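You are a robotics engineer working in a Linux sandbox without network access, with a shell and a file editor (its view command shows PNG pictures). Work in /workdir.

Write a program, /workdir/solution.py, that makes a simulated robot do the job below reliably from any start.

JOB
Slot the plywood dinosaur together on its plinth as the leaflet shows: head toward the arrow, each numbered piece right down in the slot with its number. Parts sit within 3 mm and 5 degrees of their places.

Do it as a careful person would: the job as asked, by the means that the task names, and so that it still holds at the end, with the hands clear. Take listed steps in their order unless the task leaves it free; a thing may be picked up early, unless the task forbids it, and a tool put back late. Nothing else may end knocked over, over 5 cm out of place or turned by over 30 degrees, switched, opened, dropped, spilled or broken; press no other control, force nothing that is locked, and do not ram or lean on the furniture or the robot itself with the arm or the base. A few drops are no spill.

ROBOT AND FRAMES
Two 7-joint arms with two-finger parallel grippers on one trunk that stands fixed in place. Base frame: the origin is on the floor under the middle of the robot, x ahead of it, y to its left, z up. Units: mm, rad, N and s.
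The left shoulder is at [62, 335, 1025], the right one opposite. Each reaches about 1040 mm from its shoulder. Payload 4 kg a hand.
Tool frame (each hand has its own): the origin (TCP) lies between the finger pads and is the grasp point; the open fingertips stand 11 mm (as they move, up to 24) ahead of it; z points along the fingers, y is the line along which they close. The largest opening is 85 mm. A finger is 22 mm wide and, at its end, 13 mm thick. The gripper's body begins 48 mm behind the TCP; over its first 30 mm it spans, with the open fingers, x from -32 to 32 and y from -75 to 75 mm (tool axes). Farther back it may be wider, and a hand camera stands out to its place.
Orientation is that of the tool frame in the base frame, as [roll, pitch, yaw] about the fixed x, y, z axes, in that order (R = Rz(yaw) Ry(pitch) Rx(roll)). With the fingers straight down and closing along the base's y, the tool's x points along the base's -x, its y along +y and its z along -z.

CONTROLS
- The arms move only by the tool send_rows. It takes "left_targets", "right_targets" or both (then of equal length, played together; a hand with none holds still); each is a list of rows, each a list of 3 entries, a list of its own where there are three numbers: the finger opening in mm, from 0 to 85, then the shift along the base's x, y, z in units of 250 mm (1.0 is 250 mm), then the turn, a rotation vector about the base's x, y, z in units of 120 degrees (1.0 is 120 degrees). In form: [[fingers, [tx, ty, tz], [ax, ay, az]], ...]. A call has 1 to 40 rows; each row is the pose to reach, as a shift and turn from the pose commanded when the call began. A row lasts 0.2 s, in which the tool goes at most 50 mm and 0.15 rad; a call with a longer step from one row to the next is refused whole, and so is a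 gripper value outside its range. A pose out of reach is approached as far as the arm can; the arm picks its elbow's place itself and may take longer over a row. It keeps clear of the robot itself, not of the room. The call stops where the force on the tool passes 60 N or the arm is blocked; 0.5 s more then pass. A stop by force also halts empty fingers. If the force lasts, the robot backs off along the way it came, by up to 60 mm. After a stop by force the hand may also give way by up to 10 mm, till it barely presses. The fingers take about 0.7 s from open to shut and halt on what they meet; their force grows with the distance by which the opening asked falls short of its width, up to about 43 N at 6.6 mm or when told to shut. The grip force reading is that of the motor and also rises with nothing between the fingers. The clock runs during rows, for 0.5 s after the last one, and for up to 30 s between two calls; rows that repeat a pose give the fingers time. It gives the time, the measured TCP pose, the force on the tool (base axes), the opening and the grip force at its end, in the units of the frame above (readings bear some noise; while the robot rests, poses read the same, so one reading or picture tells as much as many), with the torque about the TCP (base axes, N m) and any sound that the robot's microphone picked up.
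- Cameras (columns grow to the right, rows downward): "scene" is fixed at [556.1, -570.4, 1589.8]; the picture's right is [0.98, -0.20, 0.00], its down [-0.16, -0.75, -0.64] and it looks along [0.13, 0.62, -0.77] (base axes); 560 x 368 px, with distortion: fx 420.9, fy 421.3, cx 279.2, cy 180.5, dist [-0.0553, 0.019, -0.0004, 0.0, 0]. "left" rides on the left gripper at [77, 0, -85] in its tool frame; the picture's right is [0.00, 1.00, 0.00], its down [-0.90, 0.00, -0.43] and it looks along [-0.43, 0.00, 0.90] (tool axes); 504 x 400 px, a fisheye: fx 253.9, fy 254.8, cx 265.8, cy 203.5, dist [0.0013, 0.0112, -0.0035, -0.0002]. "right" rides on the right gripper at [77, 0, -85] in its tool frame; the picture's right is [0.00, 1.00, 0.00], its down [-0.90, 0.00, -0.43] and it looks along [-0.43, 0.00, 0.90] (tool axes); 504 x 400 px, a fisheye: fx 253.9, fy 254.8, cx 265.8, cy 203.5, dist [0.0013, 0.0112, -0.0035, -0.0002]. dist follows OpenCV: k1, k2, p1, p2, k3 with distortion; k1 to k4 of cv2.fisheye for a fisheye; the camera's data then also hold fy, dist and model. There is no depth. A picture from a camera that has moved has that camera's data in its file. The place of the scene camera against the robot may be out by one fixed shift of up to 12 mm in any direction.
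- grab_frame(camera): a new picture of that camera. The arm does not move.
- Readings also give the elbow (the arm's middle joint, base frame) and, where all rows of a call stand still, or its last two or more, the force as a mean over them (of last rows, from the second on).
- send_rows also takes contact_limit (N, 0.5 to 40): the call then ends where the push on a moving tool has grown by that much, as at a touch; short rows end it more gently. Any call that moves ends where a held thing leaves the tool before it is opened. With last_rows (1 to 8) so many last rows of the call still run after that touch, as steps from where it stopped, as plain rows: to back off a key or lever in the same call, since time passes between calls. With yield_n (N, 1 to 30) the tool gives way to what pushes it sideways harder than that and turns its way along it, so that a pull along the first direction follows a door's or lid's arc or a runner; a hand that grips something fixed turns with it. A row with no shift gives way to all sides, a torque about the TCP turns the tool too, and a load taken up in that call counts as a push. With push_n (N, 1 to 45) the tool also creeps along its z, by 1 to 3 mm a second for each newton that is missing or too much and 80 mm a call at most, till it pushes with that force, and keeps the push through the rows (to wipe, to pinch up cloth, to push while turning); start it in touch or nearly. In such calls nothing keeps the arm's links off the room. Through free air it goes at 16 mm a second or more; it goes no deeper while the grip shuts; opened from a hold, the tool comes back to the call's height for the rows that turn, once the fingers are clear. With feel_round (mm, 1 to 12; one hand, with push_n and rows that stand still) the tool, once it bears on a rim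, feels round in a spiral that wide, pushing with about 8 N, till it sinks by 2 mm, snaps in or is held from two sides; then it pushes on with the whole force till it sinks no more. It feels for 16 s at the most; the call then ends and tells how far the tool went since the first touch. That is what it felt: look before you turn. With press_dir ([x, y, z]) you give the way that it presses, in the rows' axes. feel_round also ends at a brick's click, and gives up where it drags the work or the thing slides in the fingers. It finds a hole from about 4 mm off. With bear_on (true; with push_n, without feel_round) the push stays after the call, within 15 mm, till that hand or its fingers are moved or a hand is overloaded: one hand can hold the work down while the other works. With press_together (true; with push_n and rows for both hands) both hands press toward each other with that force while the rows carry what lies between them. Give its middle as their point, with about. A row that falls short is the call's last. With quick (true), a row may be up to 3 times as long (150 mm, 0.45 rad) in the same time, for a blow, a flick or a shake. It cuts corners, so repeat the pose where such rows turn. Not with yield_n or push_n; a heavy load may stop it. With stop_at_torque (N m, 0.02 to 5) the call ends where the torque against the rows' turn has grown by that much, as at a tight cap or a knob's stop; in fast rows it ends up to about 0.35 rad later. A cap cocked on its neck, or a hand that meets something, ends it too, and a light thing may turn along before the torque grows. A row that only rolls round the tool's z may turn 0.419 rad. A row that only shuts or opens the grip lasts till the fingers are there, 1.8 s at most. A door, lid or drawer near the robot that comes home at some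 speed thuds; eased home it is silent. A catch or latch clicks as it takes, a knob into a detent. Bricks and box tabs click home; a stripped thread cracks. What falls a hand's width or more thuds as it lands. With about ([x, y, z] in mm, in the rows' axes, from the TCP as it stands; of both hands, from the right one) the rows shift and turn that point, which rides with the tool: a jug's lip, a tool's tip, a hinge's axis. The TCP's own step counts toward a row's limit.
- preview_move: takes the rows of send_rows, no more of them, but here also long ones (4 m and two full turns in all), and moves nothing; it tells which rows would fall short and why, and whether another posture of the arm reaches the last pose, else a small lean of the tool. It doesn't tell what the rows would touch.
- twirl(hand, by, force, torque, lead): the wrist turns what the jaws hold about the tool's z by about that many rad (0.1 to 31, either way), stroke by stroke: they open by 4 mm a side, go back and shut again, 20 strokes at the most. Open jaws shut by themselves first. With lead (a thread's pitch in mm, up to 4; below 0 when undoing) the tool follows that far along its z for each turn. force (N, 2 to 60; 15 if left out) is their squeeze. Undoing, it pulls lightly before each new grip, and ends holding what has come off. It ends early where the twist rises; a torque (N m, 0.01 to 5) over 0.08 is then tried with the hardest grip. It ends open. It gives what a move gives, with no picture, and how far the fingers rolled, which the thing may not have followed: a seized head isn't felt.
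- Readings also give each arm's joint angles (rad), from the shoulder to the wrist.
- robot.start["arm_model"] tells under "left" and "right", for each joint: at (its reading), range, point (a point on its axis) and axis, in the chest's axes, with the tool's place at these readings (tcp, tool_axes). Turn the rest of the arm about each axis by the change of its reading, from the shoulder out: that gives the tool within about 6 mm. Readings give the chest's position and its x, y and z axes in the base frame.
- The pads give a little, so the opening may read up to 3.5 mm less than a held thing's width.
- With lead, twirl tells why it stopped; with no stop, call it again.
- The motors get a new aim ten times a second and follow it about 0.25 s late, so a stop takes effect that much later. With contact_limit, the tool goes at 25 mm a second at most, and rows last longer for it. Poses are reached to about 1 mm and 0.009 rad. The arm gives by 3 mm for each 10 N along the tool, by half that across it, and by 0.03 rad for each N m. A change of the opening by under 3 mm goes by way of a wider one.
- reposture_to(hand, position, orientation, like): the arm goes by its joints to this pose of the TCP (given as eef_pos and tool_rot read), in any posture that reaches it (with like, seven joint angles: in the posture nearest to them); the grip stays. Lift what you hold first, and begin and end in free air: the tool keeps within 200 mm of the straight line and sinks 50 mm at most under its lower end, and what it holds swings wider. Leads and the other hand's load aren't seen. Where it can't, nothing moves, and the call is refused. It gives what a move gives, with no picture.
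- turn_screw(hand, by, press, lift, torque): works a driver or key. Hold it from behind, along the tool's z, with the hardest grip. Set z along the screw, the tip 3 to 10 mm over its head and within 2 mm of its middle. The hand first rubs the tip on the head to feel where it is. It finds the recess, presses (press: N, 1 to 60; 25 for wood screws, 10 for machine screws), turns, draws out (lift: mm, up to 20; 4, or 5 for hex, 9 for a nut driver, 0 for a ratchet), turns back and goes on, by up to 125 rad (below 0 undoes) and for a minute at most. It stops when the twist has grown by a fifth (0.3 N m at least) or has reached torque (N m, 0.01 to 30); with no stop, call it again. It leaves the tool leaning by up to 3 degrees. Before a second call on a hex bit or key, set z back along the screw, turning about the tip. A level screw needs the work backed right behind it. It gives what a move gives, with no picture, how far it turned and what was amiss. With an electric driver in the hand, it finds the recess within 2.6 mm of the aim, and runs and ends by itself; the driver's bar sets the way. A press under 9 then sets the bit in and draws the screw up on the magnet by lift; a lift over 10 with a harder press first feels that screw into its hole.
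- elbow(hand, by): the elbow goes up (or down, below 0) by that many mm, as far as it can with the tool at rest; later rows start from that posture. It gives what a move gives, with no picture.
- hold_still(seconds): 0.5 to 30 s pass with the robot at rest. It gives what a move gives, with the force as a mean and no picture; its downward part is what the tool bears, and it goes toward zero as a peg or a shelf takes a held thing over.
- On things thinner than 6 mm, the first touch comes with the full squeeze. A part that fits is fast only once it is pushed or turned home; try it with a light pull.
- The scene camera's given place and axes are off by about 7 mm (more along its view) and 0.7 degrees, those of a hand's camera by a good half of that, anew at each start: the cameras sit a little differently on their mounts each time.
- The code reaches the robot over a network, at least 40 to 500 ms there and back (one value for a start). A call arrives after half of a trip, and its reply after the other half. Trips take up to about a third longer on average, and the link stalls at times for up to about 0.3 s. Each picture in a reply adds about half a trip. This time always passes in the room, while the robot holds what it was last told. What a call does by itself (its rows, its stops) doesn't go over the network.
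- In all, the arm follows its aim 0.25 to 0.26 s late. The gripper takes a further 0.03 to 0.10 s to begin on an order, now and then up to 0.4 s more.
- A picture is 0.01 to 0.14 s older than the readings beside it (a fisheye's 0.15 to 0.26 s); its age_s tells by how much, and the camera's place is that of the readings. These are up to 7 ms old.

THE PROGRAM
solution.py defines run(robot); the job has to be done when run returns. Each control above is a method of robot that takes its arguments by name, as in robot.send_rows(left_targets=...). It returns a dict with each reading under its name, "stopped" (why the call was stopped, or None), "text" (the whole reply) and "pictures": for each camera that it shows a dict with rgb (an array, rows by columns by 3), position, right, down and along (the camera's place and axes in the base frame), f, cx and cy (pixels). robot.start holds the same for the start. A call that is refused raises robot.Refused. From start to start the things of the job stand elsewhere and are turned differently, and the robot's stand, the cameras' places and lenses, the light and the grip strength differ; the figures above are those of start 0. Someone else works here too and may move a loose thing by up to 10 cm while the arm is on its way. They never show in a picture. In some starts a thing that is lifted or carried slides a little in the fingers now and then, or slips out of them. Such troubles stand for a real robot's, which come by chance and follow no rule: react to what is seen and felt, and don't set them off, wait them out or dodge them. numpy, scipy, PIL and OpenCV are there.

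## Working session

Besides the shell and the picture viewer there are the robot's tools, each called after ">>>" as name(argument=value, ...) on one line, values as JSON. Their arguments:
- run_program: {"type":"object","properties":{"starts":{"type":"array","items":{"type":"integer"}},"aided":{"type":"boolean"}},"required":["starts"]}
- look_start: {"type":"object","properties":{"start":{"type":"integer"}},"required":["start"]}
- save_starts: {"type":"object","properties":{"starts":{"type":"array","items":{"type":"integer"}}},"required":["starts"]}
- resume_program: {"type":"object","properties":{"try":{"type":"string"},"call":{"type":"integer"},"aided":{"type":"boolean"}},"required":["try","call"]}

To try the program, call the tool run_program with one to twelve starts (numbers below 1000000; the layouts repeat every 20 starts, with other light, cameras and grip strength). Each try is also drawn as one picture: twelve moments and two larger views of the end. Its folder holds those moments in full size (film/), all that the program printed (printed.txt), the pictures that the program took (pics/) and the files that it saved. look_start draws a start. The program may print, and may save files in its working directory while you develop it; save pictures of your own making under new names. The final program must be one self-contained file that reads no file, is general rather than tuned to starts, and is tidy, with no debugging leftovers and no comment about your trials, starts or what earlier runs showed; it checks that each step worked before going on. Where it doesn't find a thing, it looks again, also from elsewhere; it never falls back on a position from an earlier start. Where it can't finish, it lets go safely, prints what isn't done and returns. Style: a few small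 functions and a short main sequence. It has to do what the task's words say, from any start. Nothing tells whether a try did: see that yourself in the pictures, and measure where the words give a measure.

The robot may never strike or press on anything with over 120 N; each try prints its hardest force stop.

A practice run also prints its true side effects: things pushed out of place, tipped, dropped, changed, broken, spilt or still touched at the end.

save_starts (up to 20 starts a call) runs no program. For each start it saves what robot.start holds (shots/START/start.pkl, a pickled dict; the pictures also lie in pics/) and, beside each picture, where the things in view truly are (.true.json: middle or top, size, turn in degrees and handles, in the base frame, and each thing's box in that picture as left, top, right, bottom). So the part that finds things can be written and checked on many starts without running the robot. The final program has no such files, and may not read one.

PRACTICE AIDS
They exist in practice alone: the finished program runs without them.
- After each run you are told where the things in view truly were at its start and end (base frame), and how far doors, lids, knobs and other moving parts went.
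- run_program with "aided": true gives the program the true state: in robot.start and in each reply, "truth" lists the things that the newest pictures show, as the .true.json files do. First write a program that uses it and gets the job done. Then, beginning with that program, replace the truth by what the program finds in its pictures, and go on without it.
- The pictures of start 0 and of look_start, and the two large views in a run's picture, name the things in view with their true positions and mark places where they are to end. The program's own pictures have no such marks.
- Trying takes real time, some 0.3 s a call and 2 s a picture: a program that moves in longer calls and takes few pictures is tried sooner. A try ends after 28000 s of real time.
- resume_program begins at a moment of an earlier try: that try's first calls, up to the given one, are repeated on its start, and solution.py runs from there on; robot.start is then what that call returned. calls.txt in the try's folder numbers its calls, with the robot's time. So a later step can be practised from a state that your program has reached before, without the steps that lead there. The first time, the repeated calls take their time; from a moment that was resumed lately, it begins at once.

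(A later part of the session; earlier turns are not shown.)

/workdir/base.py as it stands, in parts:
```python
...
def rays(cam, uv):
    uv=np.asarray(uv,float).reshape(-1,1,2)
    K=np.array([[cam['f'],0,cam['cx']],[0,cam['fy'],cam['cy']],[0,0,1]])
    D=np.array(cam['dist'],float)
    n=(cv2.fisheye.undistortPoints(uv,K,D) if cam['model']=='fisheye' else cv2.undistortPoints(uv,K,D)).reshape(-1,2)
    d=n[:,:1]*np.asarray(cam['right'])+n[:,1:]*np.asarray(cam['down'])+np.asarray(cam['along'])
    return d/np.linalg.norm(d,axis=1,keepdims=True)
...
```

View /workdir/v/a.png

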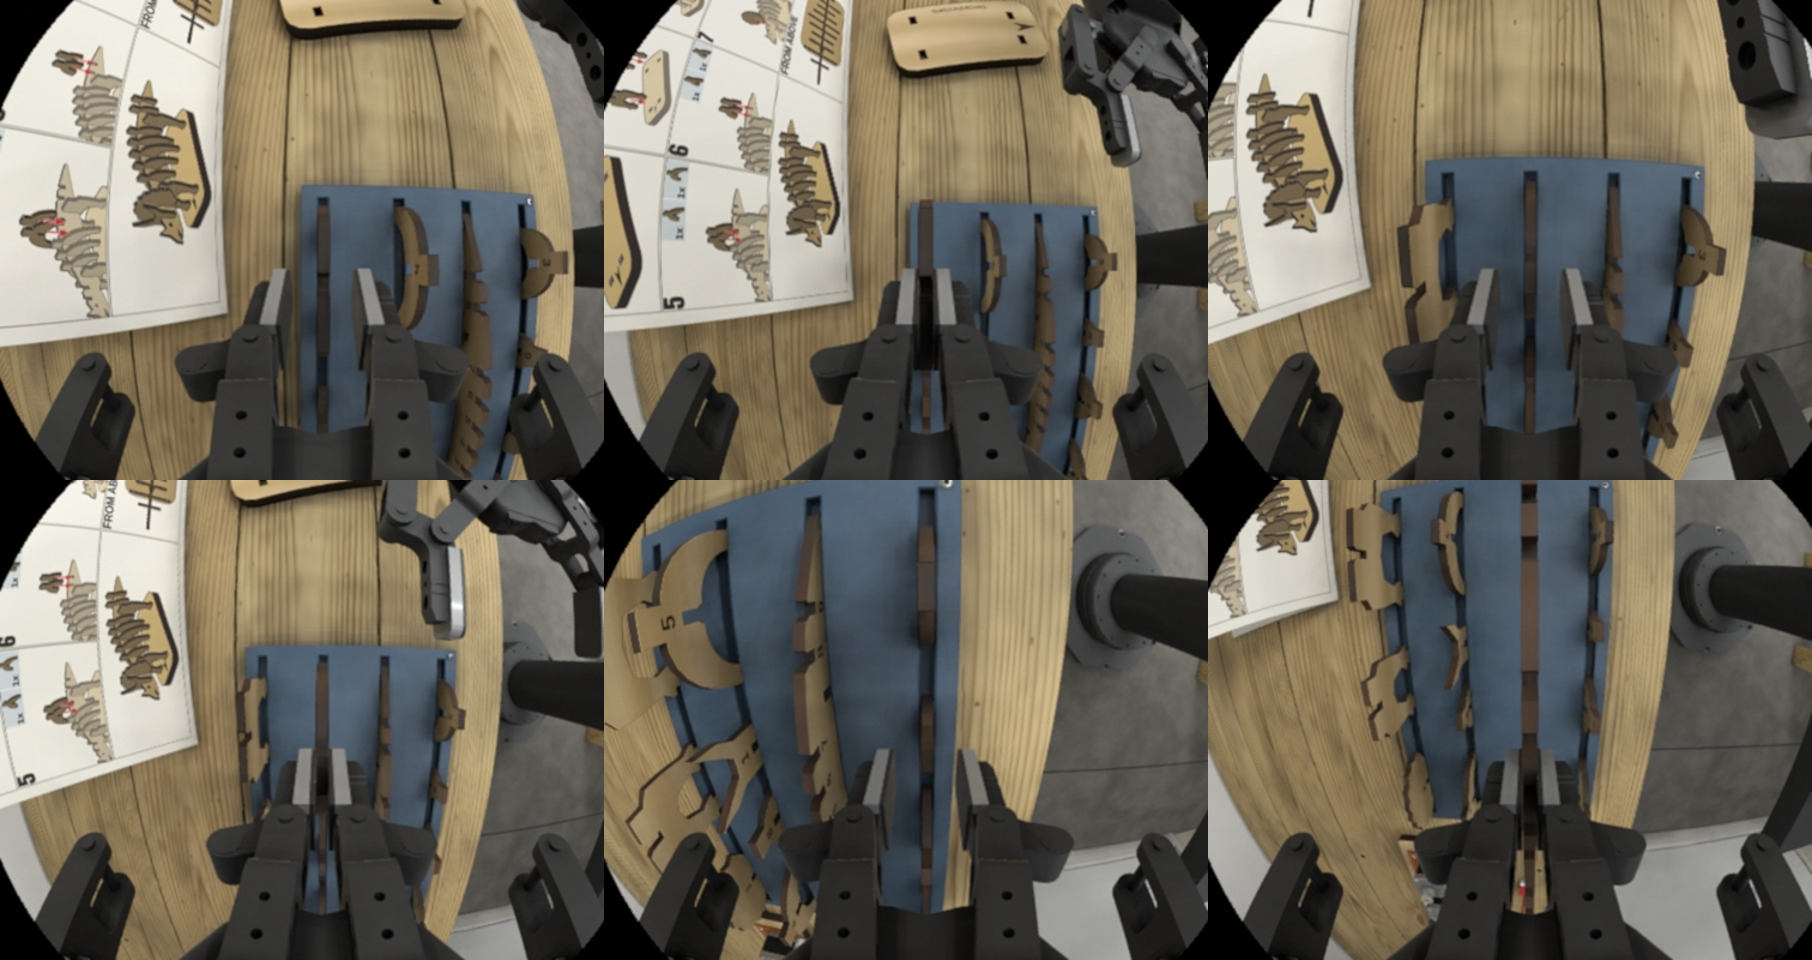

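```bash
mkdir -p /workdir/src; cd /workdir; cat > src/a_head.py <<'E'
"""Slots the plywood dinosaur together on its plinth."""
import cv2
import numpy as np
from scipy.optimize import least_squares
from scipy.spatial.transform import Rotation


# ---------------------------------------------------------------- poses (4 x 4 matrices)

def pose(xyz=(0, 0, 0), turn=(0, 0, 0)):
    m = np.eye(4)
    m[:3, :3], m[:3, 3] = Rotation.from_rotvec(turn).as_matrix(), xyz
    return m


def shift(x=0, y=0, z=0):
    return pose((x, y, z))


def spin(x=0, y=0, z=0):
    return pose(turn=(x, y, z))


def apply(m, points):
    return np.asarray(points) @ m[:3, :3].T + m[:3, 3]


def turn_of(m):
    return Rotation.from_matrix(m[:3, :3]).as_rotvec()


def heading(m):
    return np.arctan2(m[1, 0], m[0, 0])


def unit(v):
    return v / (np.linalg.norm(v, axis=-1, keepdims=True) + 1e-9)


inv = np.linalg.inv
E
cat > src/c_vision.py <<'E'


# ---------------------------------------------------------------- seeing

class Slab:
    """An outline in the x-y plane (anticlockwise), drawn out along z; marks are dark patches on its top."""

    def __init__(self, outline, thick=6.0, marks=(), step=2.5):
        self.outline, self.thick = np.array(outline, float), thick
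        self.rim = self.samples([self.outline], step)
        self.marks = self.samples([np.array(m, float)[::-1] for m in marks], 1.2) if marks else None
        self.low = np.append(self.outline.min(0), -thick / 2)
        self.high = np.append(self.outline.max(0), thick / 2)
        solid = np.zeros((2 * (self.high - self.low)[1::-1] + 2).astype(int), np.uint8)
        cv2.fillPoly(solid, [np.int32(16 * (self.outline - self.low[:2]))], 1, shift=3)
        self.solid = cv2.erode(solid, np.ones((3, 3)), borderValue=0) > 0

    @staticmethod
    def samples(loops, step):
        """Points along the loops, and the outward normal at each."""
        rows = []
        for loop in loops:
            for a, b in zip(loop, np.roll(loop, -1, 0)):
                n = int(np.linalg.norm(b - a) / step + 0.3)
                dx, dy = unit(b - a)
                rows += [[*(a + (b - a) * (k + 1) / (n + 1)), 0, dy, -dx, 0] for k in range(n)]
        return np.hsplit(np.array(rows), 2)

    def hides(self, eye, points):
        """Which points lie behind this slab as seen from the eye (all in its own frame)."""
        ray = points - eye + 1e-9
        a, b = (self.low - eye) / ray, (self.high - eye) / ray
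        enter = np.maximum(np.minimum(a, b).max(1), 0)
        leave = np.minimum(np.maximum(a, b).min(1), 1 - 1.0 / np.linalg.norm(ray, axis=1))
        hidden = enter < leave
        along = np.linspace(enter[hidden], leave[hidden], 8)[..., None]
        cells = (2 * (eye + along * ray[hidden] - self.low) + 0.5).astype(int)
        hidden[hidden] = self.solid[cells[..., 1], cells[..., 0]].any(0)
        return hidden

    def edges(self, eye, thinnest):
        """Rows of [point, tangent, way to the darker side, channel] for the edges that face the eye.

        The cut walls are burnt dark (channel 0); a face with no wall in sight ends where the wood's colour does (1).
        """
        near = np.array([0, 0, np.sign(eye[2])])
        points, normals = self.rim
        ray = unit(eye - points)
        wall = self.thick * (ray * normals).sum(1) > thinnest * np.linalg.norm(eye - points, axis=1)
        face = abs(eye[2]) > self.thick / 2 + 0.15 * np.linalg.norm(eye - points, axis=1)
        sets = [(points[wall], normals[wall], side, -side, 0) for side in (near, -near)]
        sets.append((points[face & ~wall], normals[face & ~wall], near, normals[face & ~wall], 1))
        if self.marks and near[2] > 0:
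            sets.append((*self.marks, near, self.marks[1], 0))
        return np.vstack([np.c_[p + side * self.thick / 2, np.cross([0, 0, 1], n), way + 0 * p, np.full(len(p), channel)]
                          for p, n, side, way, channel in sets])


class Picture:
    """One picture of a hand camera, with the hands that stand in it."""

    def __init__(self, data, hands=()):
        self.data, self.hands = data, list(hands)
        self.nominal = pose(data["position"])
        self.nominal[:3, :3] = Rotation.from_matrix(np.c_[data["right"], data["down"], data["along"]]).as_matrix()
        self.eye = self.nominal
        r, g, b = np.moveaxis(np.float32(data["rgb"]), 2, 0)
        level = cv2.GaussianBlur((r + g + b) / 3, (0, 0), 12) + 15
        self.channels = np.dstack([(g + b) / 2, r - b]) / level[..., None]
        lit = cv2.dilate(np.uint8(r + g + b > 12), np.ones((3, 3)))
        self.inside = cv2.erode(lit, np.ones((13, 13)), borderValue=0).astype(np.float32)

    def project(self, points, eye=None):
        x, y, z = np.moveaxis(apply(inv(self.eye if eye is None else eye), points), -1, 0)
        r = np.hypot(x, y) + 1e-9
        angle = np.arctan2(r, z)
        scale = angle * np.polyval([*self.data["dist"][::-1], 1], angle ** 2) / r
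        return np.stack([self.data["f"] * x * scale + self.data["cx"], self.data["fy"] * y * scale + self.data["cy"]], -1)

    @staticmethod
    def read(image, pixels):
        return cv2.remap(image, np.float32(pixels), None, cv2.INTER_LINEAR)

    def edges(self, slab, at, others=()):
        """The slab's edges that nothing hides: points and ways across them (its own frame), and channels."""
        eye = apply(inv(at), self.eye[:3, 3])
        rows = slab.edges(eye, 1.5 / self.data["f"])
        points, tangents, ways, channels = rows[:, :3], rows[:, 3:6], rows[:, 6:9], rows[:, 9].astype(int)
        across = unit(np.cross(tangents, points - eye))
        across *= np.sign((across * ways).sum(1))[:, None]
        seen = self.read(self.inside, self.project(apply(at, points))[None])[0] > 0.5 if len(rows) else np.zeros(0, bool)
        seen &= ~slab.hides(eye, points)
        for other, there in [*others, *self.hands]:
            if other is not slab:
                into = inv(there) @ at
                for side in (-0.6, 0.6):
                    seen &= ~other.hides(apply(into, eye), apply(into, points + side * across))
        return points[seen], across[seen], channels[seen]

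    def match(self, slab, at, others, reach):
        """Looks for each edge within reach (pixels); gives its points, normals, the pixels found and weights."""
        points, across, channels = self.edges(slab, at, others)
        if len(points) == 0:
            return points, np.zeros((0, 2)), np.zeros((0, 2)), np.zeros(0)
        pixels = self.project(apply(at, points))
        normals = unit(self.project(apply(at, points + 0.1 * across)) - pixels)
        steps = np.arange(-reach - 1.5, reach + 1.6, 0.5)
        profile = self.read(self.channels, pixels[:, None] + steps[:, None] * normals[:, None])
        rows = np.arange(len(points))
        profile = profile[rows, :, channels]
        fall, steps = profile[:, :-4] - profile[:, 4:], steps[3:-3]
        peak = (fall[:, 1:-1] >= fall[:, :-2]) & (fall[:, 1:-1] > fall[:, 2:])
        best = np.argmax(peak * np.minimum(fall[:, 1:-1], 0.3) / (1 + (steps / reach) ** 2), 1)
        a, b, c = (fall[rows, best + k] for k in range(3))
        found = steps[best] + np.clip(0.25 * (a - c) / np.minimum(a - 2 * b + c, -1e-6), -0.25, 0.25)
        weights = peak[rows, best] * np.clip((b - 0.05) / 0.12, 0, 1)
        return points, normals, pixels + found[:, None] * normals, weights


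def fit(pictures, scene, spread, reaches=(5, 3, 2, 1.5), others=()):
    """Finds the numbers x (each 0 give or take its spread) for which scene(x) fits the pictures' edges.

    scene(x) gives each picture's camera pose and a list of (slab, pose). Returns x and, for each slab,
    how many of its edge points were found in place and how many should show.
    """
    spread = np.array(spread, float)
    x = np.zeros(len(spread))
    for reach in reaches:
        eyes, things = scene(x * spread)
        matches = []
        for i, (picture, eye) in enumerate(zip(pictures, eyes)):
            picture.eye = eye
            matches += [(i, k, *picture.match(*thing, [*things, *others], reach)) for k, thing in enumerate(things)]

        def misses(x):
            eyes, things = scene(x * spread)
            return [((pictures[i].project(apply(things[k][1], points), eyes[i]) - found) * normals).sum(1)
                    for i, k, points, normals, found, _ in matches]

        weights = np.concatenate([m[-1] for m in matches])
        for _ in range(3):
            miss = np.concatenate(misses(x))
            slopes = np.array([(np.concatenate(misses(x + step)) - miss) / 1e-3 for step in 1e-3 * np.eye(len(x))])
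            trusted = slopes * weights / (1 + (miss / (0.3 * reach)) ** 2)
            x -= np.linalg.solve(trusted @ slopes.T + np.eye(len(x)), trusted @ miss + x)
    counts = np.zeros((len(things), 2))
    for (_, k, *_, weights), miss in zip(matches, misses(x)):
        counts[k] += weights @ (abs(miss) < 0.8), len(miss)
    return x * spread, counts
E
cat > src/b_kit.py <<'E'


# ---------------------------------------------------------------- the kit, as cut (mm)

def notch(x, floor, left, right):
    """A slot's outline, walked from its left lip to its right one; the lips stand at these heights."""
    lean = 4 * np.sign(floor - left)
    return [(x - 4.7, left), (x - 3.2, left + lean), (x - 3.2, floor),
            (x + 3.2, floor), (x + 3.2, right + lean), (x + 4.7, right)]


def mirrored(half):
    return [*half, *[(-x, y) for x, y in half[::-1] if x]]


def arc(a, x, y):
    """Part of an ellipse from (a, 0) up to (x, y)."""
    angles = np.linspace(0, np.arccos(x / a), 7)
    return list(zip(a * np.cos(angles), y * np.sin(angles) / np.sin(angles[-1])))


def rib(wide, high, neck, floor, gap=0, arch=0):
    under = arc(gap, 4.7, arch)[:-1][::-1] if gap else []
    return mirrored(notch(0, floor, arch, arch)[3:] + under + arc(wide, 8, neck) + [(8, high)])


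def leg(foot, crotch):
    half = [(0, crotch + 4), (foot - 12, crotch), (foot - 6.5, 26.5), (foot - 9, 15), (foot - 9, 12), (foot - 6, 12),
            (foot - 6, 1), (foot - 5, 0), (foot + 5, 0), (foot + 6, 1), (foot + 6, 12), (foot + 11, 12), (foot + 11, 15),
            (foot + 7, 24), (foot + 9, 50), (foot + 9, 66), (foot + 1, 73), (foot + 1, 87)]
    return mirrored(half + notch(0, 70, 87, 87)[:2:-1])
E
cat > shape1.py <<'E'
exec(open('src/a_head.py').read()+open('src/b_kit.py').read()+open('src/c_vision.py').read())
import pickle, base
from PIL import Image
V=pickle.load(open('views.pkl','rb'))
S={'hind leg piece':leg(30,42),'fore leg piece':leg(22,44.5),
'belly rib':rib(45,77,61.5,49,33,33.5),'chest rib':rib(38,70,55,42,27,27),'shoulder rib':rib(30,60,45,32,19,17),
'flank rib':rib(34,65,49.5,36.5,22.5,21.5),'loin rib':rib(26,55,39.5,27,15,11.5),'large tail bone':rib(20,46,29.5,18),'small tail bone':rib(15,42,24,13.5),
'neck frill':mirrored(notch(0,16,0,0)[3:]+[(20.5,0),(37,16),(43,23),(39.3,30),(41.5,38.5),(35,43.5),(34.2,52),(26,55),(23,62.5),(14.5,62.5),(8.3,68),(0,65)]),
'horn piece':mirrored(notch(0,14,0,0)[3:]+[(15,0),(15,30),(21,44),(23,66),(14,48),(8,38),(0,38)])}
def tile(pic,at,sl,w=50,z0=-5,z1=95,s=0.2,x0=0):
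    X,Y=np.meshgrid(np.arange(-w,w,s)+s/2+x0,np.arange(z1,z0,-s)-s/2)
    side=np.sign(apply(inv(at),pic.eye[:3,3])[2])*3
    im=cv2.remap(pic.data['rgb'],np.float32(pic.project(apply(at,np.dstack([X,Y,X*0+side])))),None,cv2.INTER_CUBIC)
    P=np.c_[(sl.outline[:,0]-x0+w)/s-.5,(z1-sl.outline[:,1])/s-.5]
    cv2.polylines(im,[np.int32(P*16)],True,(255,0,0),1,cv2.LINE_AA,4); return im
if __name__=='__main__':
  T=[]; out={}
  for n,cam,org,ex,ez in V:
    if n not in S: continue
    at=np.eye(4); at[:3,0]=ex; at[:3,1]=ez; at[:3,2]=np.cross(ex,ez); at[:3,3]=org; at=at@shift(0,{'hind leg piece':-8,'horn piece':-4.5,'large tail bone':-2}.get(n,0),-3)
    pic=Picture(cam); sl=Slab(S[n])
    f=lambda x:([pic.nominal],[(sl,at@pose(x[:3],[0,0,x[3]]))])
    x,c=fit([pic],f,[3,3,2,.03]); print(n,np.round(x,3),c); out[n]=f(x)[1][0][1]
    T.append(tile(pic,out[n],sl))
  T.append(T[0]*0); pickle.dump(out,open('showposes.pkl','wb'))
  Image.fromarray(np.vstack([np.hstack(T[k:k+4]) for k in (0,4,8)])).save('v/a.png')
E
python3 shape1.py
```

```text
hind leg piece [-1.825 -1.621  0.585 -0.032] [[ 87.470047 184.      ]]
fore leg piece [ 1.302  0.143 -0.886  0.006] [[115.50780487 152.        ]]
neck frill [ 0.526 -0.224 -0.832  0.   ] [[ 64.37728882 106.        ]]
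belly rib [3.100e-02 1.846e+00 2.463e+00 2.000e-03] [[ 69.91571808 145.        ]]
horn piece [-0.687 -0.61  -1.154 -0.035] [[ 65.22494507 106.        ]]
large tail bone [0.818 0.277 0.654 0.001] [[33.12147903 70.        ]]
chest rib [0.927 0.858 1.287 0.005] [[ 62.82601166 120.        ]]
shoulder rib [ 0.151  0.504  0.506 -0.006] [[53.74623108 95.        ]]
small tail bone [ 0.36   0.259  0.417 -0.002] [[37.30797958 60.        ]]
loin rib [0.609 0.658 1.421 0.004] [[54.94173431 85.        ]]
flank rib [-0.041  0.885  0.637  0.001] [[ 59.19423676 111.        ]]
```

View /workdir/v/a.png

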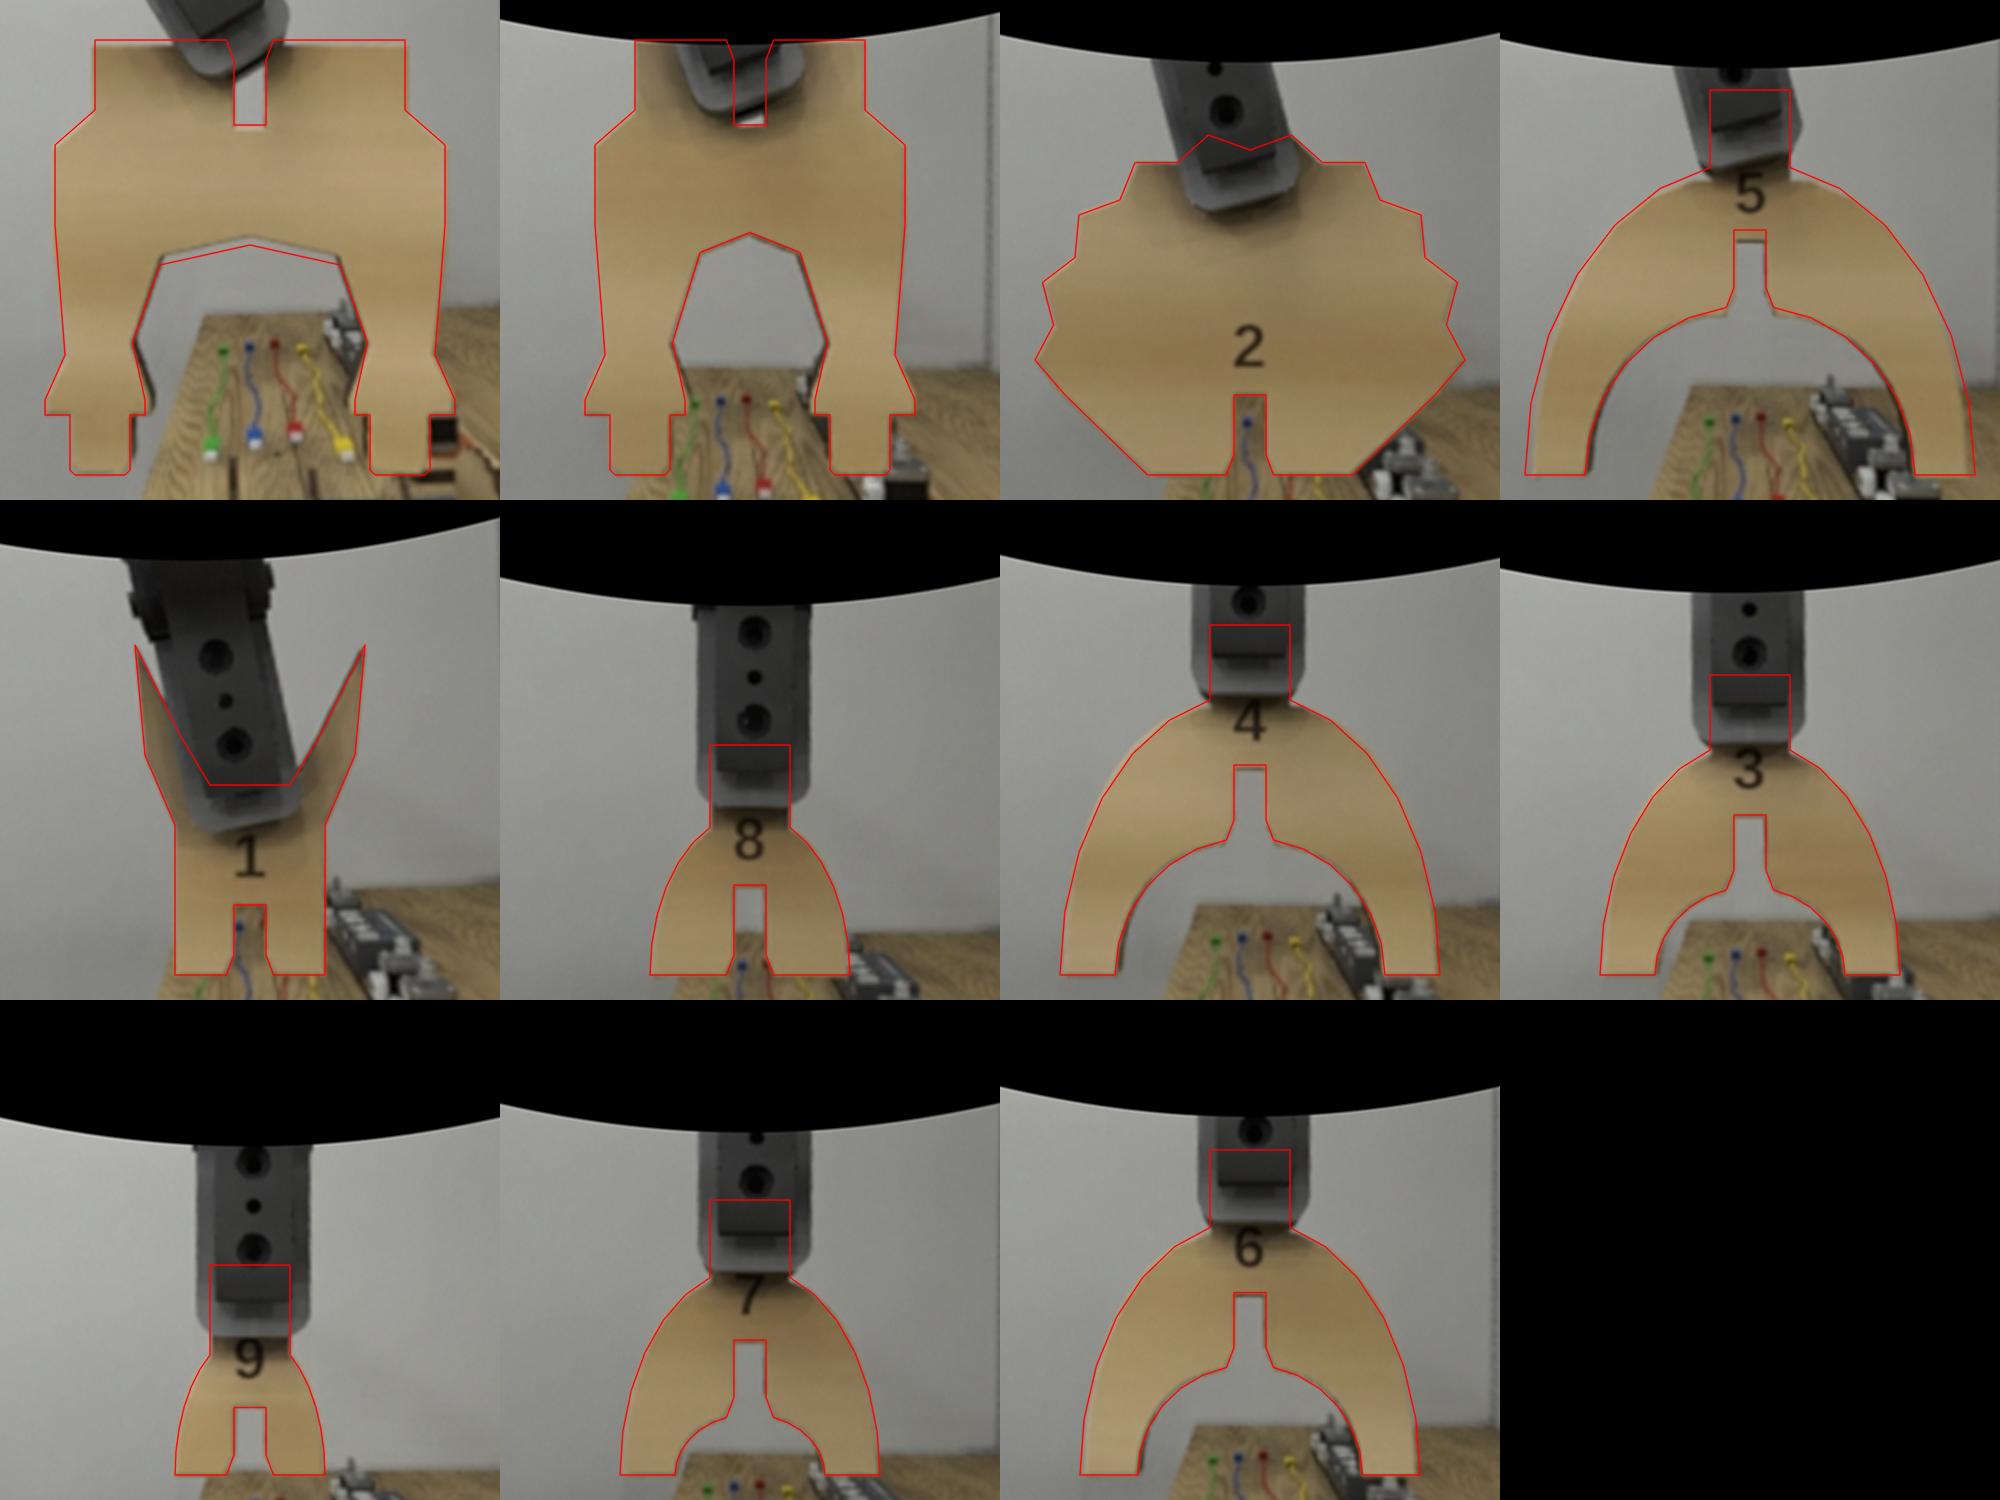

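```bash
cd /workdir; cat > shape2.py <<'E'
exec(open('shape1.py').read().split("if __name__")[0])
P0=pickle.load(open('showposes.pkl','rb'))
def contour(pic,at,sl,reach=4):
    side=np.sign(apply(inv(at),pic.eye[:3,3])[2])*3
    pts,nor,found,w=pic.match(sl,at,[],reach); k=(pts[:,2]==side)&(w>0.6)
    d=base.rays(pic.data,found[k])@at[:3,:3]; e=apply(inv(at),pic.eye[:3,3])
    return (e+d*((side-e[2])/d[:,2:]))[:,:2]
def sdist(poly,q):
    poly=np.array(poly,float); a=poly; b=np.roll(poly,-1,0); ab=b-a
    t=np.clip(((q[:,None]-a)*ab).sum(2)/((ab**2).sum(1)+1e-9),0,1); D=q[:,None]-(a+t[...,None]*ab); dd=np.linalg.norm(D,axis=2); i=dd.argmin(1); r=np.arange(len(q))
    return dd[r,i]*np.sign(D[r,i,0]*ab[i,1]-D[r,i,1]*ab[i,0])
def rot(q,p): c,s=np.cos(p[2]),np.sin(p[2]); return q@np.array([[c,s],[-s,c]])+p[:2]
RB={'belly rib':(45,77,60.5,48,33,33.5),'chest rib':(38,70,55,42,27,27),'shoulder rib':(30,60,45,32,19,17),
'flank rib':(34,65,49.5,36.5,22.5,21.5),'loin rib':(26,55,39.5,27,15,11.5),'large tail bone':(20,46,29.5,18),'small tail bone':(15,42,24,13.5)}
if __name__=='__main__':
 import PIL.ImageDraw as D
 W=Image.new('RGB',(2000,1500),'white'); dr=D.Draw(W); k=0
 for n,cam,org,ex,ez in V:
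    if n not in S: continue
    at=np.eye(4); at[:3,0]=ex; at[:3,1]=ez; at[:3,2]=np.cross(ex,ez); at[:3,3]=org; at=at@shift(0,{'hind leg piece':-8,'horn piece':-4.5,'large tail bone':-2}.get(n,0),-3-0.9)
    pic=Picture(cam); sl=Slab(S[n],step=0.7)
    f=lambda x:([pic.nominal],[(sl,at@pose([*x[:2],0],[0,0,x[2]]))])
    x,c=fit([pic],f,[3,3,.03]); at=f(x)[1][0][1]; q=contour(pic,at,sl)
    if n in RB:
        p0=np.array(RB[n],float)
        r=least_squares(lambda x:np.r_[sdist(rib(*x[3:]),rot(q,x)),(x[3:]-p0)*0.1],np.r_[0,0,0,p0],loss='cauchy',f_scale=0.2); q=rot(q,r.x); poly=rib(*r.x[3:])
    else:
        poly=np.array(S[n],float); m=(poly[:,0]>=0).sum(); p0=poly[:m].ravel()
        mk=lambda v:mirrored([(a if a0 else 0,b) for (a,b),(a0,_) in zip(v.reshape(-1,2),poly[:m])])
        r=least_squares(lambda x:np.r_[sdist(mk(x[3:]),rot(q,x)),(x[3:]-p0)*0.1],np.r_[0,0,0,p0],loss='cauchy',f_scale=0.2); q=rot(q,r.x); poly=mk(r.x[3:])
    print(n,np.round(r.x[3:],1).tolist(),'mad',np.median(abs(r.fun[:len(q)])).round(2))
    ox,oy=250+500*(k%4),480+500*(k//4); k+=1
    dr.line([(ox+5*a,oy-5*b) for a,b in [*poly,poly[0]]],fill='red')
    for a,b in q: dr.ellipse([ox+5*a-1,oy-5*b-1,ox+5*a+1,oy-5*b+1],fill='blue')
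 W.save('v/a.png')
E
python3 shape2.py
```

```text
hind leg piece [-0.0, 47.9, 18.1, 43.7, 23.9, 25.6, 20.2, 15.3, 20.3, 11.8, 24.1, 11.6, 24.2, 1.4, 25.9, -0.3, 34.9, -0.3, 36.0, 1.6, 36.3, 11.6, 41.0, 11.7, 40.8, 16.4, 37.1, 23.9, 40.0, 47.6, 40.1, 65.8, 32.0, 73.0, 31.9, 86.9, 4.7, 86.8, 3.3, 83.0, 3.1, 70.0] mad 0.05
fore leg piece [0.0, 48.1, 10.1, 44.1, 16.0, 26.3, 11.9, 15.3, 12.0, 11.5, 15.8, 12.1, 16.2, 1.0, 17.0, 0.1, 26.4, 0.1, 28.0, 1.9, 28.0, 12.1, 33.2, 12.1, 33.0, 16.1, 29.0, 24.2, 31.0, 47.8, 31.0, 66.0, 23.0, 73.0, 22.8, 87.0, 4.7, 87.0, 2.6, 83.0, 3.1, 69.9] mad 0.04
neck frill [1.2, 15.9, 2.1, 3.9, 4.7, -0.1, 20.2, -0.2, 37.7, 16.1, 43.0, 22.9, 38.9, 30.4, 41.3, 38.4, 34.8, 43.8, 34.0, 52.3, 26.0, 55.0, 22.4, 62.6, 13.8, 62.3, 8.0, 67.7, 0.0, 65.0] mad 0.04
belly rib [44.7, 77.0, 60.3, 48.0, 33.5, 30.5] mad 0.16
horn piece [3.0, 14.2, 3.4, 3.8, 3.0, 0.1, 15.2, 0.0, 14.9, 29.9, 20.9, 44.1, 22.9, 65.8, 14.1, 48.2, 8.4, 37.8, 0.0, 38.0] mad 0.06
large tail bone [20.2, 46.0, 30.9, 18.1] mad 0.1
chest rib [38.6, 70.0, 58.0, 42.2, 27.4, 28.0] mad 0.18
shoulder rib [30.2, 60.0, 46.8, 32.0, 19.0, 17.4] mad 0.11
small tail bone [15.1, 42.0, 25.1, 14.0] mad 0.04
loin rib [26.3, 55.0, 41.3, 27.2, 15.2, 12.1] mad 0.09
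flank rib [34.0, 65.0, 51.7, 36.7, 23.0, 22.2] mad 0.15
```

```bash
cd /workdir; cat > shape3.py <<'E'
exec(open('shape2.py').read().split("if __name__=='__main__':\n import")[0])
for n,cam,org,ex,ez in V:
    if n not in RB: continue
    at=np.eye(4); at[:3,0]=ex; at[:3,1]=ez; at[:3,2]=np.cross(ex,ez); at[:3,3]=org; at=at@shift(0,{'large tail bone':-2}.get(n,0)+0.5,-3-0.9)
    pic=Picture(cam); sl=Slab(rib(*RB[n]),step=0.5)
    f=lambda x:([pic.nominal],[(sl,at@pose([*x[:2],0],[0,0,x[2]]))])
    x,c=fit([pic],f,[3,3,.03],(3,2)); at=f(x)[1][0][1]; q=contour(pic,at,sl,6)
    a,h,neck,fl,*r=RB[n]
    q[:,0]=abs(q[:,0])
    bot=q[(q[:,1]<1)&(q[:,0]>(r[0] if r else 5)+1)&(q[:,0]<a-1)]; y0=np.median(bot[:,1]) if len(bot) else 0; q[:,1]-=y0
    print(n,'y0',round(y0,2),'floor',np.median(q[(q[:,0]<2)&(abs(q[:,1]-fl)<2)][:,1]).round(2))
    o=q[(q[:,1]>1.5)&(q[:,0]>9)]
    rr=(o[:,0]/a)**2+(o[:,1]/neck)**2
    for nm,sel,p0 in [('outer',rr>0.85,[a,neck,2]),('inner',rr<0.7,[*r,2])]:
        if len(p0)<3: continue
        z=o[sel]
        if nm=='inner': z=np.r_[z,q[(q[:,0]>5.5)&(q[:,0]<=9)&(q[:,1]<fl)]]
        g=lambda p:(((z[:,0]/p[0])**p[2]+(z[:,1]/p[1])**p[2])**(1/p[2])-1)*p[0]
        R=least_squares(g,p0,loss='cauchy',f_scale=.2); R2=least_squares(lambda p:g([*p,2]),p0[:2],loss='cauchy',f_scale=.2)
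        print('   ',nm,len(z),R.x.round(2),np.median(abs(R.fun)).round(2),R2.x.round(2),np.median(abs(R2.fun)).round(2))
    near=q[(q[:,0]>7)&(q[:,0]<20)&(q[:,1]>neck-9)]
    print('    top',[ (k,np.median(near[abs(near[:,0]-k)<.7][:,1]).round(1).item()) for k in (9,10,11,12,14,16,18) if (abs(near[:,0]-k)<.7).any()])
E
python3 shape3.py
```

```text
belly rib y0 -0.96 floor 48.4
    outer 267 [44.42 62.6   2.21] 0.1 [45.03 65.48] 0.2
    inner 184 [33.38 33.61  2.24] 0.14 [34.23 34.77] 0.21
    top [(9, 61.1), (10, 61.0), (11, 60.9), (12, 60.8), (14, 60.3), (16, 59.3), (18, 58.7)]
large tail bone y0 -0.89 floor 18.09
    outer 123 [19.92 32.47  2.14] 0.05 [20.07 33.57] 0.08
    top [(9, 29.4), (10, 28.7), (11, 28.0), (12, 26.6), (14, 24.2), (16, 21.3)]
chest rib y0 -1.01 floor 42.16
    outer 232 [37.84 56.52  2.23] 0.09 [38.39 59.3 ] 0.22
    inner 142 [26.94 27.31  2.22] 0.08 [27.26 28.4 ] 0.22
    top [(9, 55.1), (10, 55.0), (11, 54.7), (12, 54.4), (14, 53.5), (16, 52.8), (18, 51.6)]
shoulder rib y0 -0.39 floor 32.0
    outer 185 [29.74 46.39  2.2 ] 0.07 [30.05 48.49] 0.15
    inner 90 [18.66 17.22  2.25] 0.07 [18.92 17.91] 0.14
    top [(9, 44.4), (10, 44.1), (11, 43.7), (12, 43.3), (14, 42.4), (16, 40.6), (18, 38.8)]
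small tail bone y0 -0.51 floor 14.01
    outer 90 [14.98 29.07  2.07] 0.04 [15.03 29.72] 0.04
    top [(9, 23.6), (10, 22.1), (11, 20.0), (12, 17.8)]
loin rib y0 -0.56 floor 27.27
    outer 168 [25.98 41.62  2.17] 0.06 [26.21 43.29] 0.1
    inner 58 [14.87 12.2   2.22] 0.04 [15.14 12.62] 0.09
    top [(9, 39.3), (10, 38.8), (11, 38.4), (12, 37.8), (14, 36.2), (16, 34.4), (18, 31.3)]
flank rib y0 -0.74 floor 36.6
    outer 209 [33.43 50.73  2.19] 0.08 [33.8  53.02] 0.14
    inner 114 [22.44 21.93  2.21] 0.08 [22.87 22.66] 0.16
    top [(9, 49.2), (10, 48.7), (11, 48.4), (12, 47.9), (14, 47.2), (16, 46.0), (18, 44.3)]/workdir/shape3.py:18: RuntimeWarning: invalid value encountered in power
  g=lambda p:(((z[:,0]/p[0])**p[2]+(z[:,1]/p[1])**p[2])**(1/p[2])-1)*p[0]
```

```bash
cd /workdir; cat > shape4.py <<'E'
exec(open('shape2.py').read().split("if __name__=='__main__':\n import")[0])
tops=[(-109.4,28.9,40.2,41),(-87.2,26,39.3,39.3),(-42,33.9,45.7,47.7),(-21,37,49.1,50.3),(0,39,51.5,51.8),(21,38.1,51.2,50.3),(42,35.4,48.6,46.8),(87.5,23.6,37.7,34.6),(109.4,16.4,30.9,27)]
rest=[(-140.4,49),(-143.4,30.4),(-153.4,20.8),(-155.4,8.7),(-147,13.7),(-132,12.5),(-146,6.5),(-129,2.6),(-102,2.8),(-91,6.5),(-80,0),(78,0),(89,3),(154,3),(156,6.5),(63,43),(-63,42),(-131.8,35),(17.6,17.6)]
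def spine(v):
    t=v[:36].reshape(9,4); r=[tuple(a) for a in v[36:].reshape(-1,2)]
    N=lambda k:notch(*t[k])[::-1]
    return r[:11]+notch(-63,r[18][0],0,0)+notch(63,r[18][1],0,0)+r[11:15]+N(8)+N(7)+[r[15]]+N(6)+N(5)+N(4)+N(3)+N(2)+[r[16]]+N(1)+N(0)+[r[17]]
v0=np.r_[np.ravel(tops),np.ravel(rest)]; v=v0.copy()
for it in range(2):
  Q=[]
  for n,cam,org,ex,ez in [w for w in V if 'spine' in w[0]][:3]:
    at=np.eye(4); at[:3,0]=ex; at[:3,1]=ez; at[:3,2]=np.cross(ex,ez); at[:3,3]=org; at=at@shift(0,0,-3-0.9)
    pic=Picture(cam); sl=Slab(spine(v),step=0.7)
    f=lambda x:([pic.nominal],[(sl,at@pose(x[:3],[0,x[4],x[3]]))])
    x,c=fit([pic],f,[3,3,2,.03,.01]); at=f(x)[1][0][1]; q=contour(pic,at,sl,3); print(x.round(3),c)
    e=apply(inv(at),pic.eye[:3,3]); Q.append(q[(abs(q[:,0]-e[0])<130)&~((abs(q[:,0])<16)&(q[:,1]>25))])
  r=least_squares(lambda x:np.concatenate([sdist(spine(x[12:]),rot(q*(1+x[9+i]),x[3*i:3*i+3])) for i,q in enumerate(Q)]+[(x[12:]-v0)*0.1]),np.r_[np.zeros(12),v],loss='cauchy',f_scale=0.2); v=r.x[12:]
  print(r.x[:12].round(4))
print(v[:36].reshape(9,4).round(1).tolist()); print(v[36:].reshape(-1,2).round(1).tolist())
sl=Slab(spine(v))
# rack views of the left camera
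L=pickle.load(open('runs/004_start17/log.pkl','rb')); pics=[Picture(o['pictures']['left']) for t,o,q in L if t in('rack3','rack4','rack5')]
st=lambda x,y:shift(x,y,746)@spin(z=-np.pi/2)@spin(x=np.pi/2)
th=[(sl,st(643,125)),(Slab(leg(22,44)),st(755,129)),(Slab(S['horn piece']),st(699,96)),(Slab(S['neck frill']),st(755,243))]
f=lambda x:([p.nominal@pose(x[:3],x[3:6]) for p in pics],[(s,shift(*x[6:9])@a) for s,a in th])
x,c=fit(pics,f,[3,3,3,.007,.007,.007,1,1,1],(8,5,3,2,1.5)); print(x.round(3),c); e,th=f(x)
for p,ee in zip(pics,e): p.eye=ee
Image.fromarray(np.vstack([tile(pics[1],th[0][1],sl,160,-5,60,1/6),np.hstack([tile(pics[k],th[j][1],th[j][0],53.3,-5,95,1/6)[:,:640] for k,j in((1,1),(1,2),(0,3))])])).save('v/a.png')
E
python3 shape4.py
```

```text
[-0.592  0.151 -0.549  0.006  0.001] [[ 808.33001709 1123.        ]]
[-0.285  0.234 -0.437  0.005  0.001] [[1181.47412109 1498.        ]]
[-0.187  0.017 -0.253  0.003 -0.   ] [[1182.9005127 1435.       ]]
[-0.1144  0.0183 -0.0002 -0.0523  0.0838 -0.0011 -0.0116  0.0573 -0.0023
 -0.0024 -0.0012 -0.0013]
[-0.293  0.181 -0.204  0.006  0.   ] [[ 893.50671387 1131.        ]]
[-0.192  0.187 -0.169  0.006  0.001] [[1293.62487793 1523.        ]]
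[-0.242 -0.01   0.05   0.005 -0.001] [[1248.09143066 1458.        ]]
[-1.379e-01 -4.010e-02  3.000e-04 -6.270e-02 -3.260e-02  1.000e-04
  3.340e-02 -3.940e-02 -0.000e+00  1.000e-03  1.200e-03  1.500e-03]
[[-109.1, 29.1, 40.5, 41.4], [-87.0, 26.1, 39.5, 39.5], [-41.8, 34.0, 45.8, 47.5], [-20.8, 37.1, 49.3, 49.8], [-0.0, 39.0, 51.5, 51.8], [21.0, 38.0, 50.6, 50.3], [41.9, 35.0, 48.5, 46.9], [87.0, 23.2, 37.4, 34.6], [108.9, 16.1, 30.5, 27.0]]
[[-140.3, 50.3], [-143.3, 30.9], [-153.3, 20.8], [-155.5, 9.3], [-146.3, 14.7], [-129.5, 13.2], [-146.9, 7.0], [-128.9, 3.0], [-103.2, 3.0], [-91.0, 6.9], [-79.3, 0.0], [77.6, 0.2], [89.2, 3.0], [155.2, 3.1], [157.4, 7.0], [63.4, 42.9], [-62.9, 42.0], [-131.1, 35.2], [17.9, 17.9]]
[-7.900e-02  3.347e+00  1.234e+00 -2.000e-03 -6.000e-03  3.000e-03
 -4.290e-01  2.700e-02 -1.200e-02] [[ 694.88182068 1548.        ]
 [ 168.23347855  585.        ]
 [ 152.21134949  407.        ]
 [ 191.75285149  413.        ]]
```

View /workdir/v/a.png

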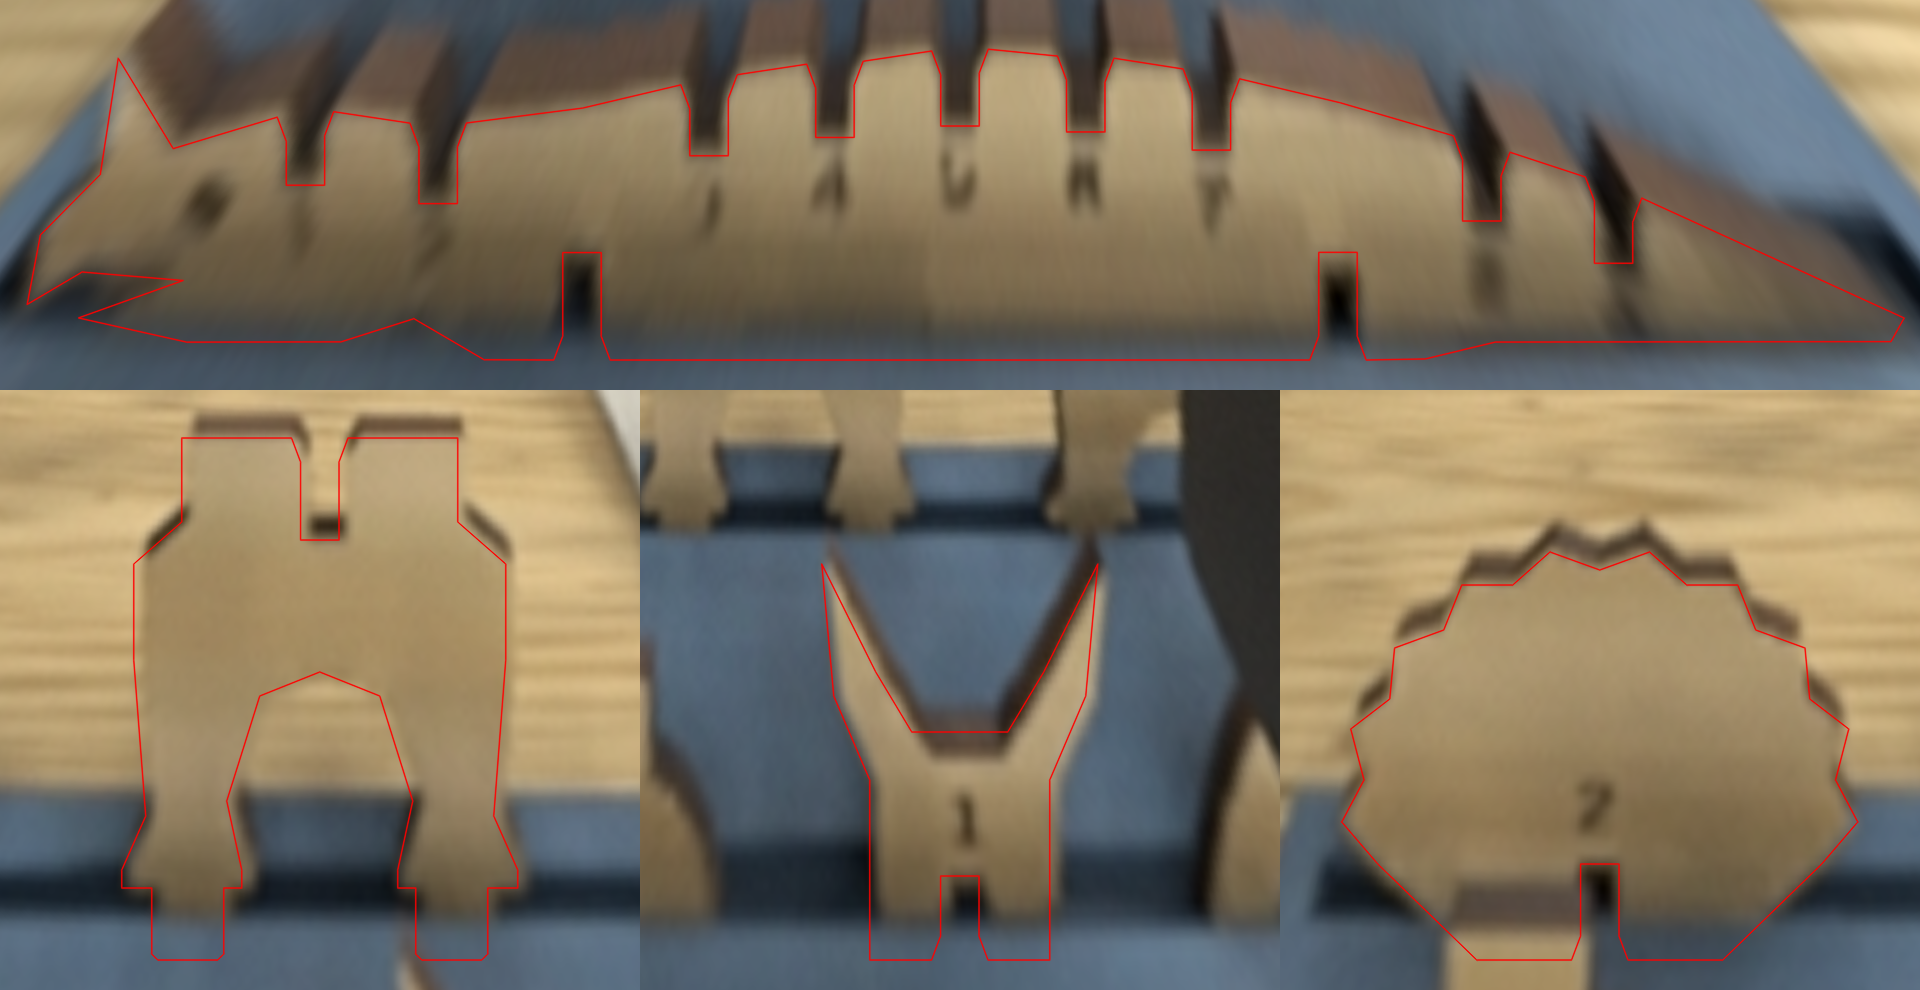

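```bash
cd /workdir; cat > shape5.py <<'E'
exec(open('shape1.py').read().split("if __name__")[0])
c=pose([-0.079,3.347,1.234],[-.002,-.006,.003])
def grid(pic,at,x0,x1,y0,y1,s,g=10):
    X,Y=np.meshgrid(np.arange(x0,x1,s)+s/2,np.arange(y0,y1,s)+s/2)
    im=cv2.remap(pic.data['rgb'],np.float32(pic.project(apply(at,np.dstack([X,Y,X*0])))),None,cv2.INTER_CUBIC)
    for x in np.arange(np.ceil(x0/g)*g,x1,g):
        for y in np.arange(np.ceil(y0/g)*g,y1,g): cv2.circle(im,(int((x-x0)/s),int((y-y0)/s)),1 if x and y else 2,(255,0,0),-1)
    return im
L=pickle.load(open('runs/004_start17/log.pkl','rb')); p=[Picture(o['pictures']['left']) for t,o,q in L if t in('rack0',)][0]; p.eye=p.nominal@c
a=grid(p,shift(671,125,754)@spin(z=np.pi/2),-180,180,-120,120,0.25)
L=pickle.load(open('runs/006_start17/log.pkl','rb'))
t,h,o,q=[l for l in L if l[0]=='belly rib own'][0]; p=Picture(o['pictures']['left']); p.eye=p.nominal@c
T=pose(q['left_eef_pos'],Rotation.from_euler('xyz',q['left_tool_rot']).as_rotvec())
M=np.eye(4); M[:3,:3]=np.array([[0,1,0],[0,0,1],[1,0,0]]).T
b=np.vstack([grid(p,T@shift(x)@M,-30,30,-30,30,0.125,5) for x in (11,7.5)])
b=np.uint8(255*(b/255)**0.5)
Image.fromarray(np.hstack([a,b])).save('v/a.png')
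s=pickle.load(open('shots/17/start.pkl','rb'))['pictures']['left']; print(base.onz(s,[[280,150]],740))
E
python3 shape5.py
```

```text
[[498.39051437 273.79140388 740.        ]]
```

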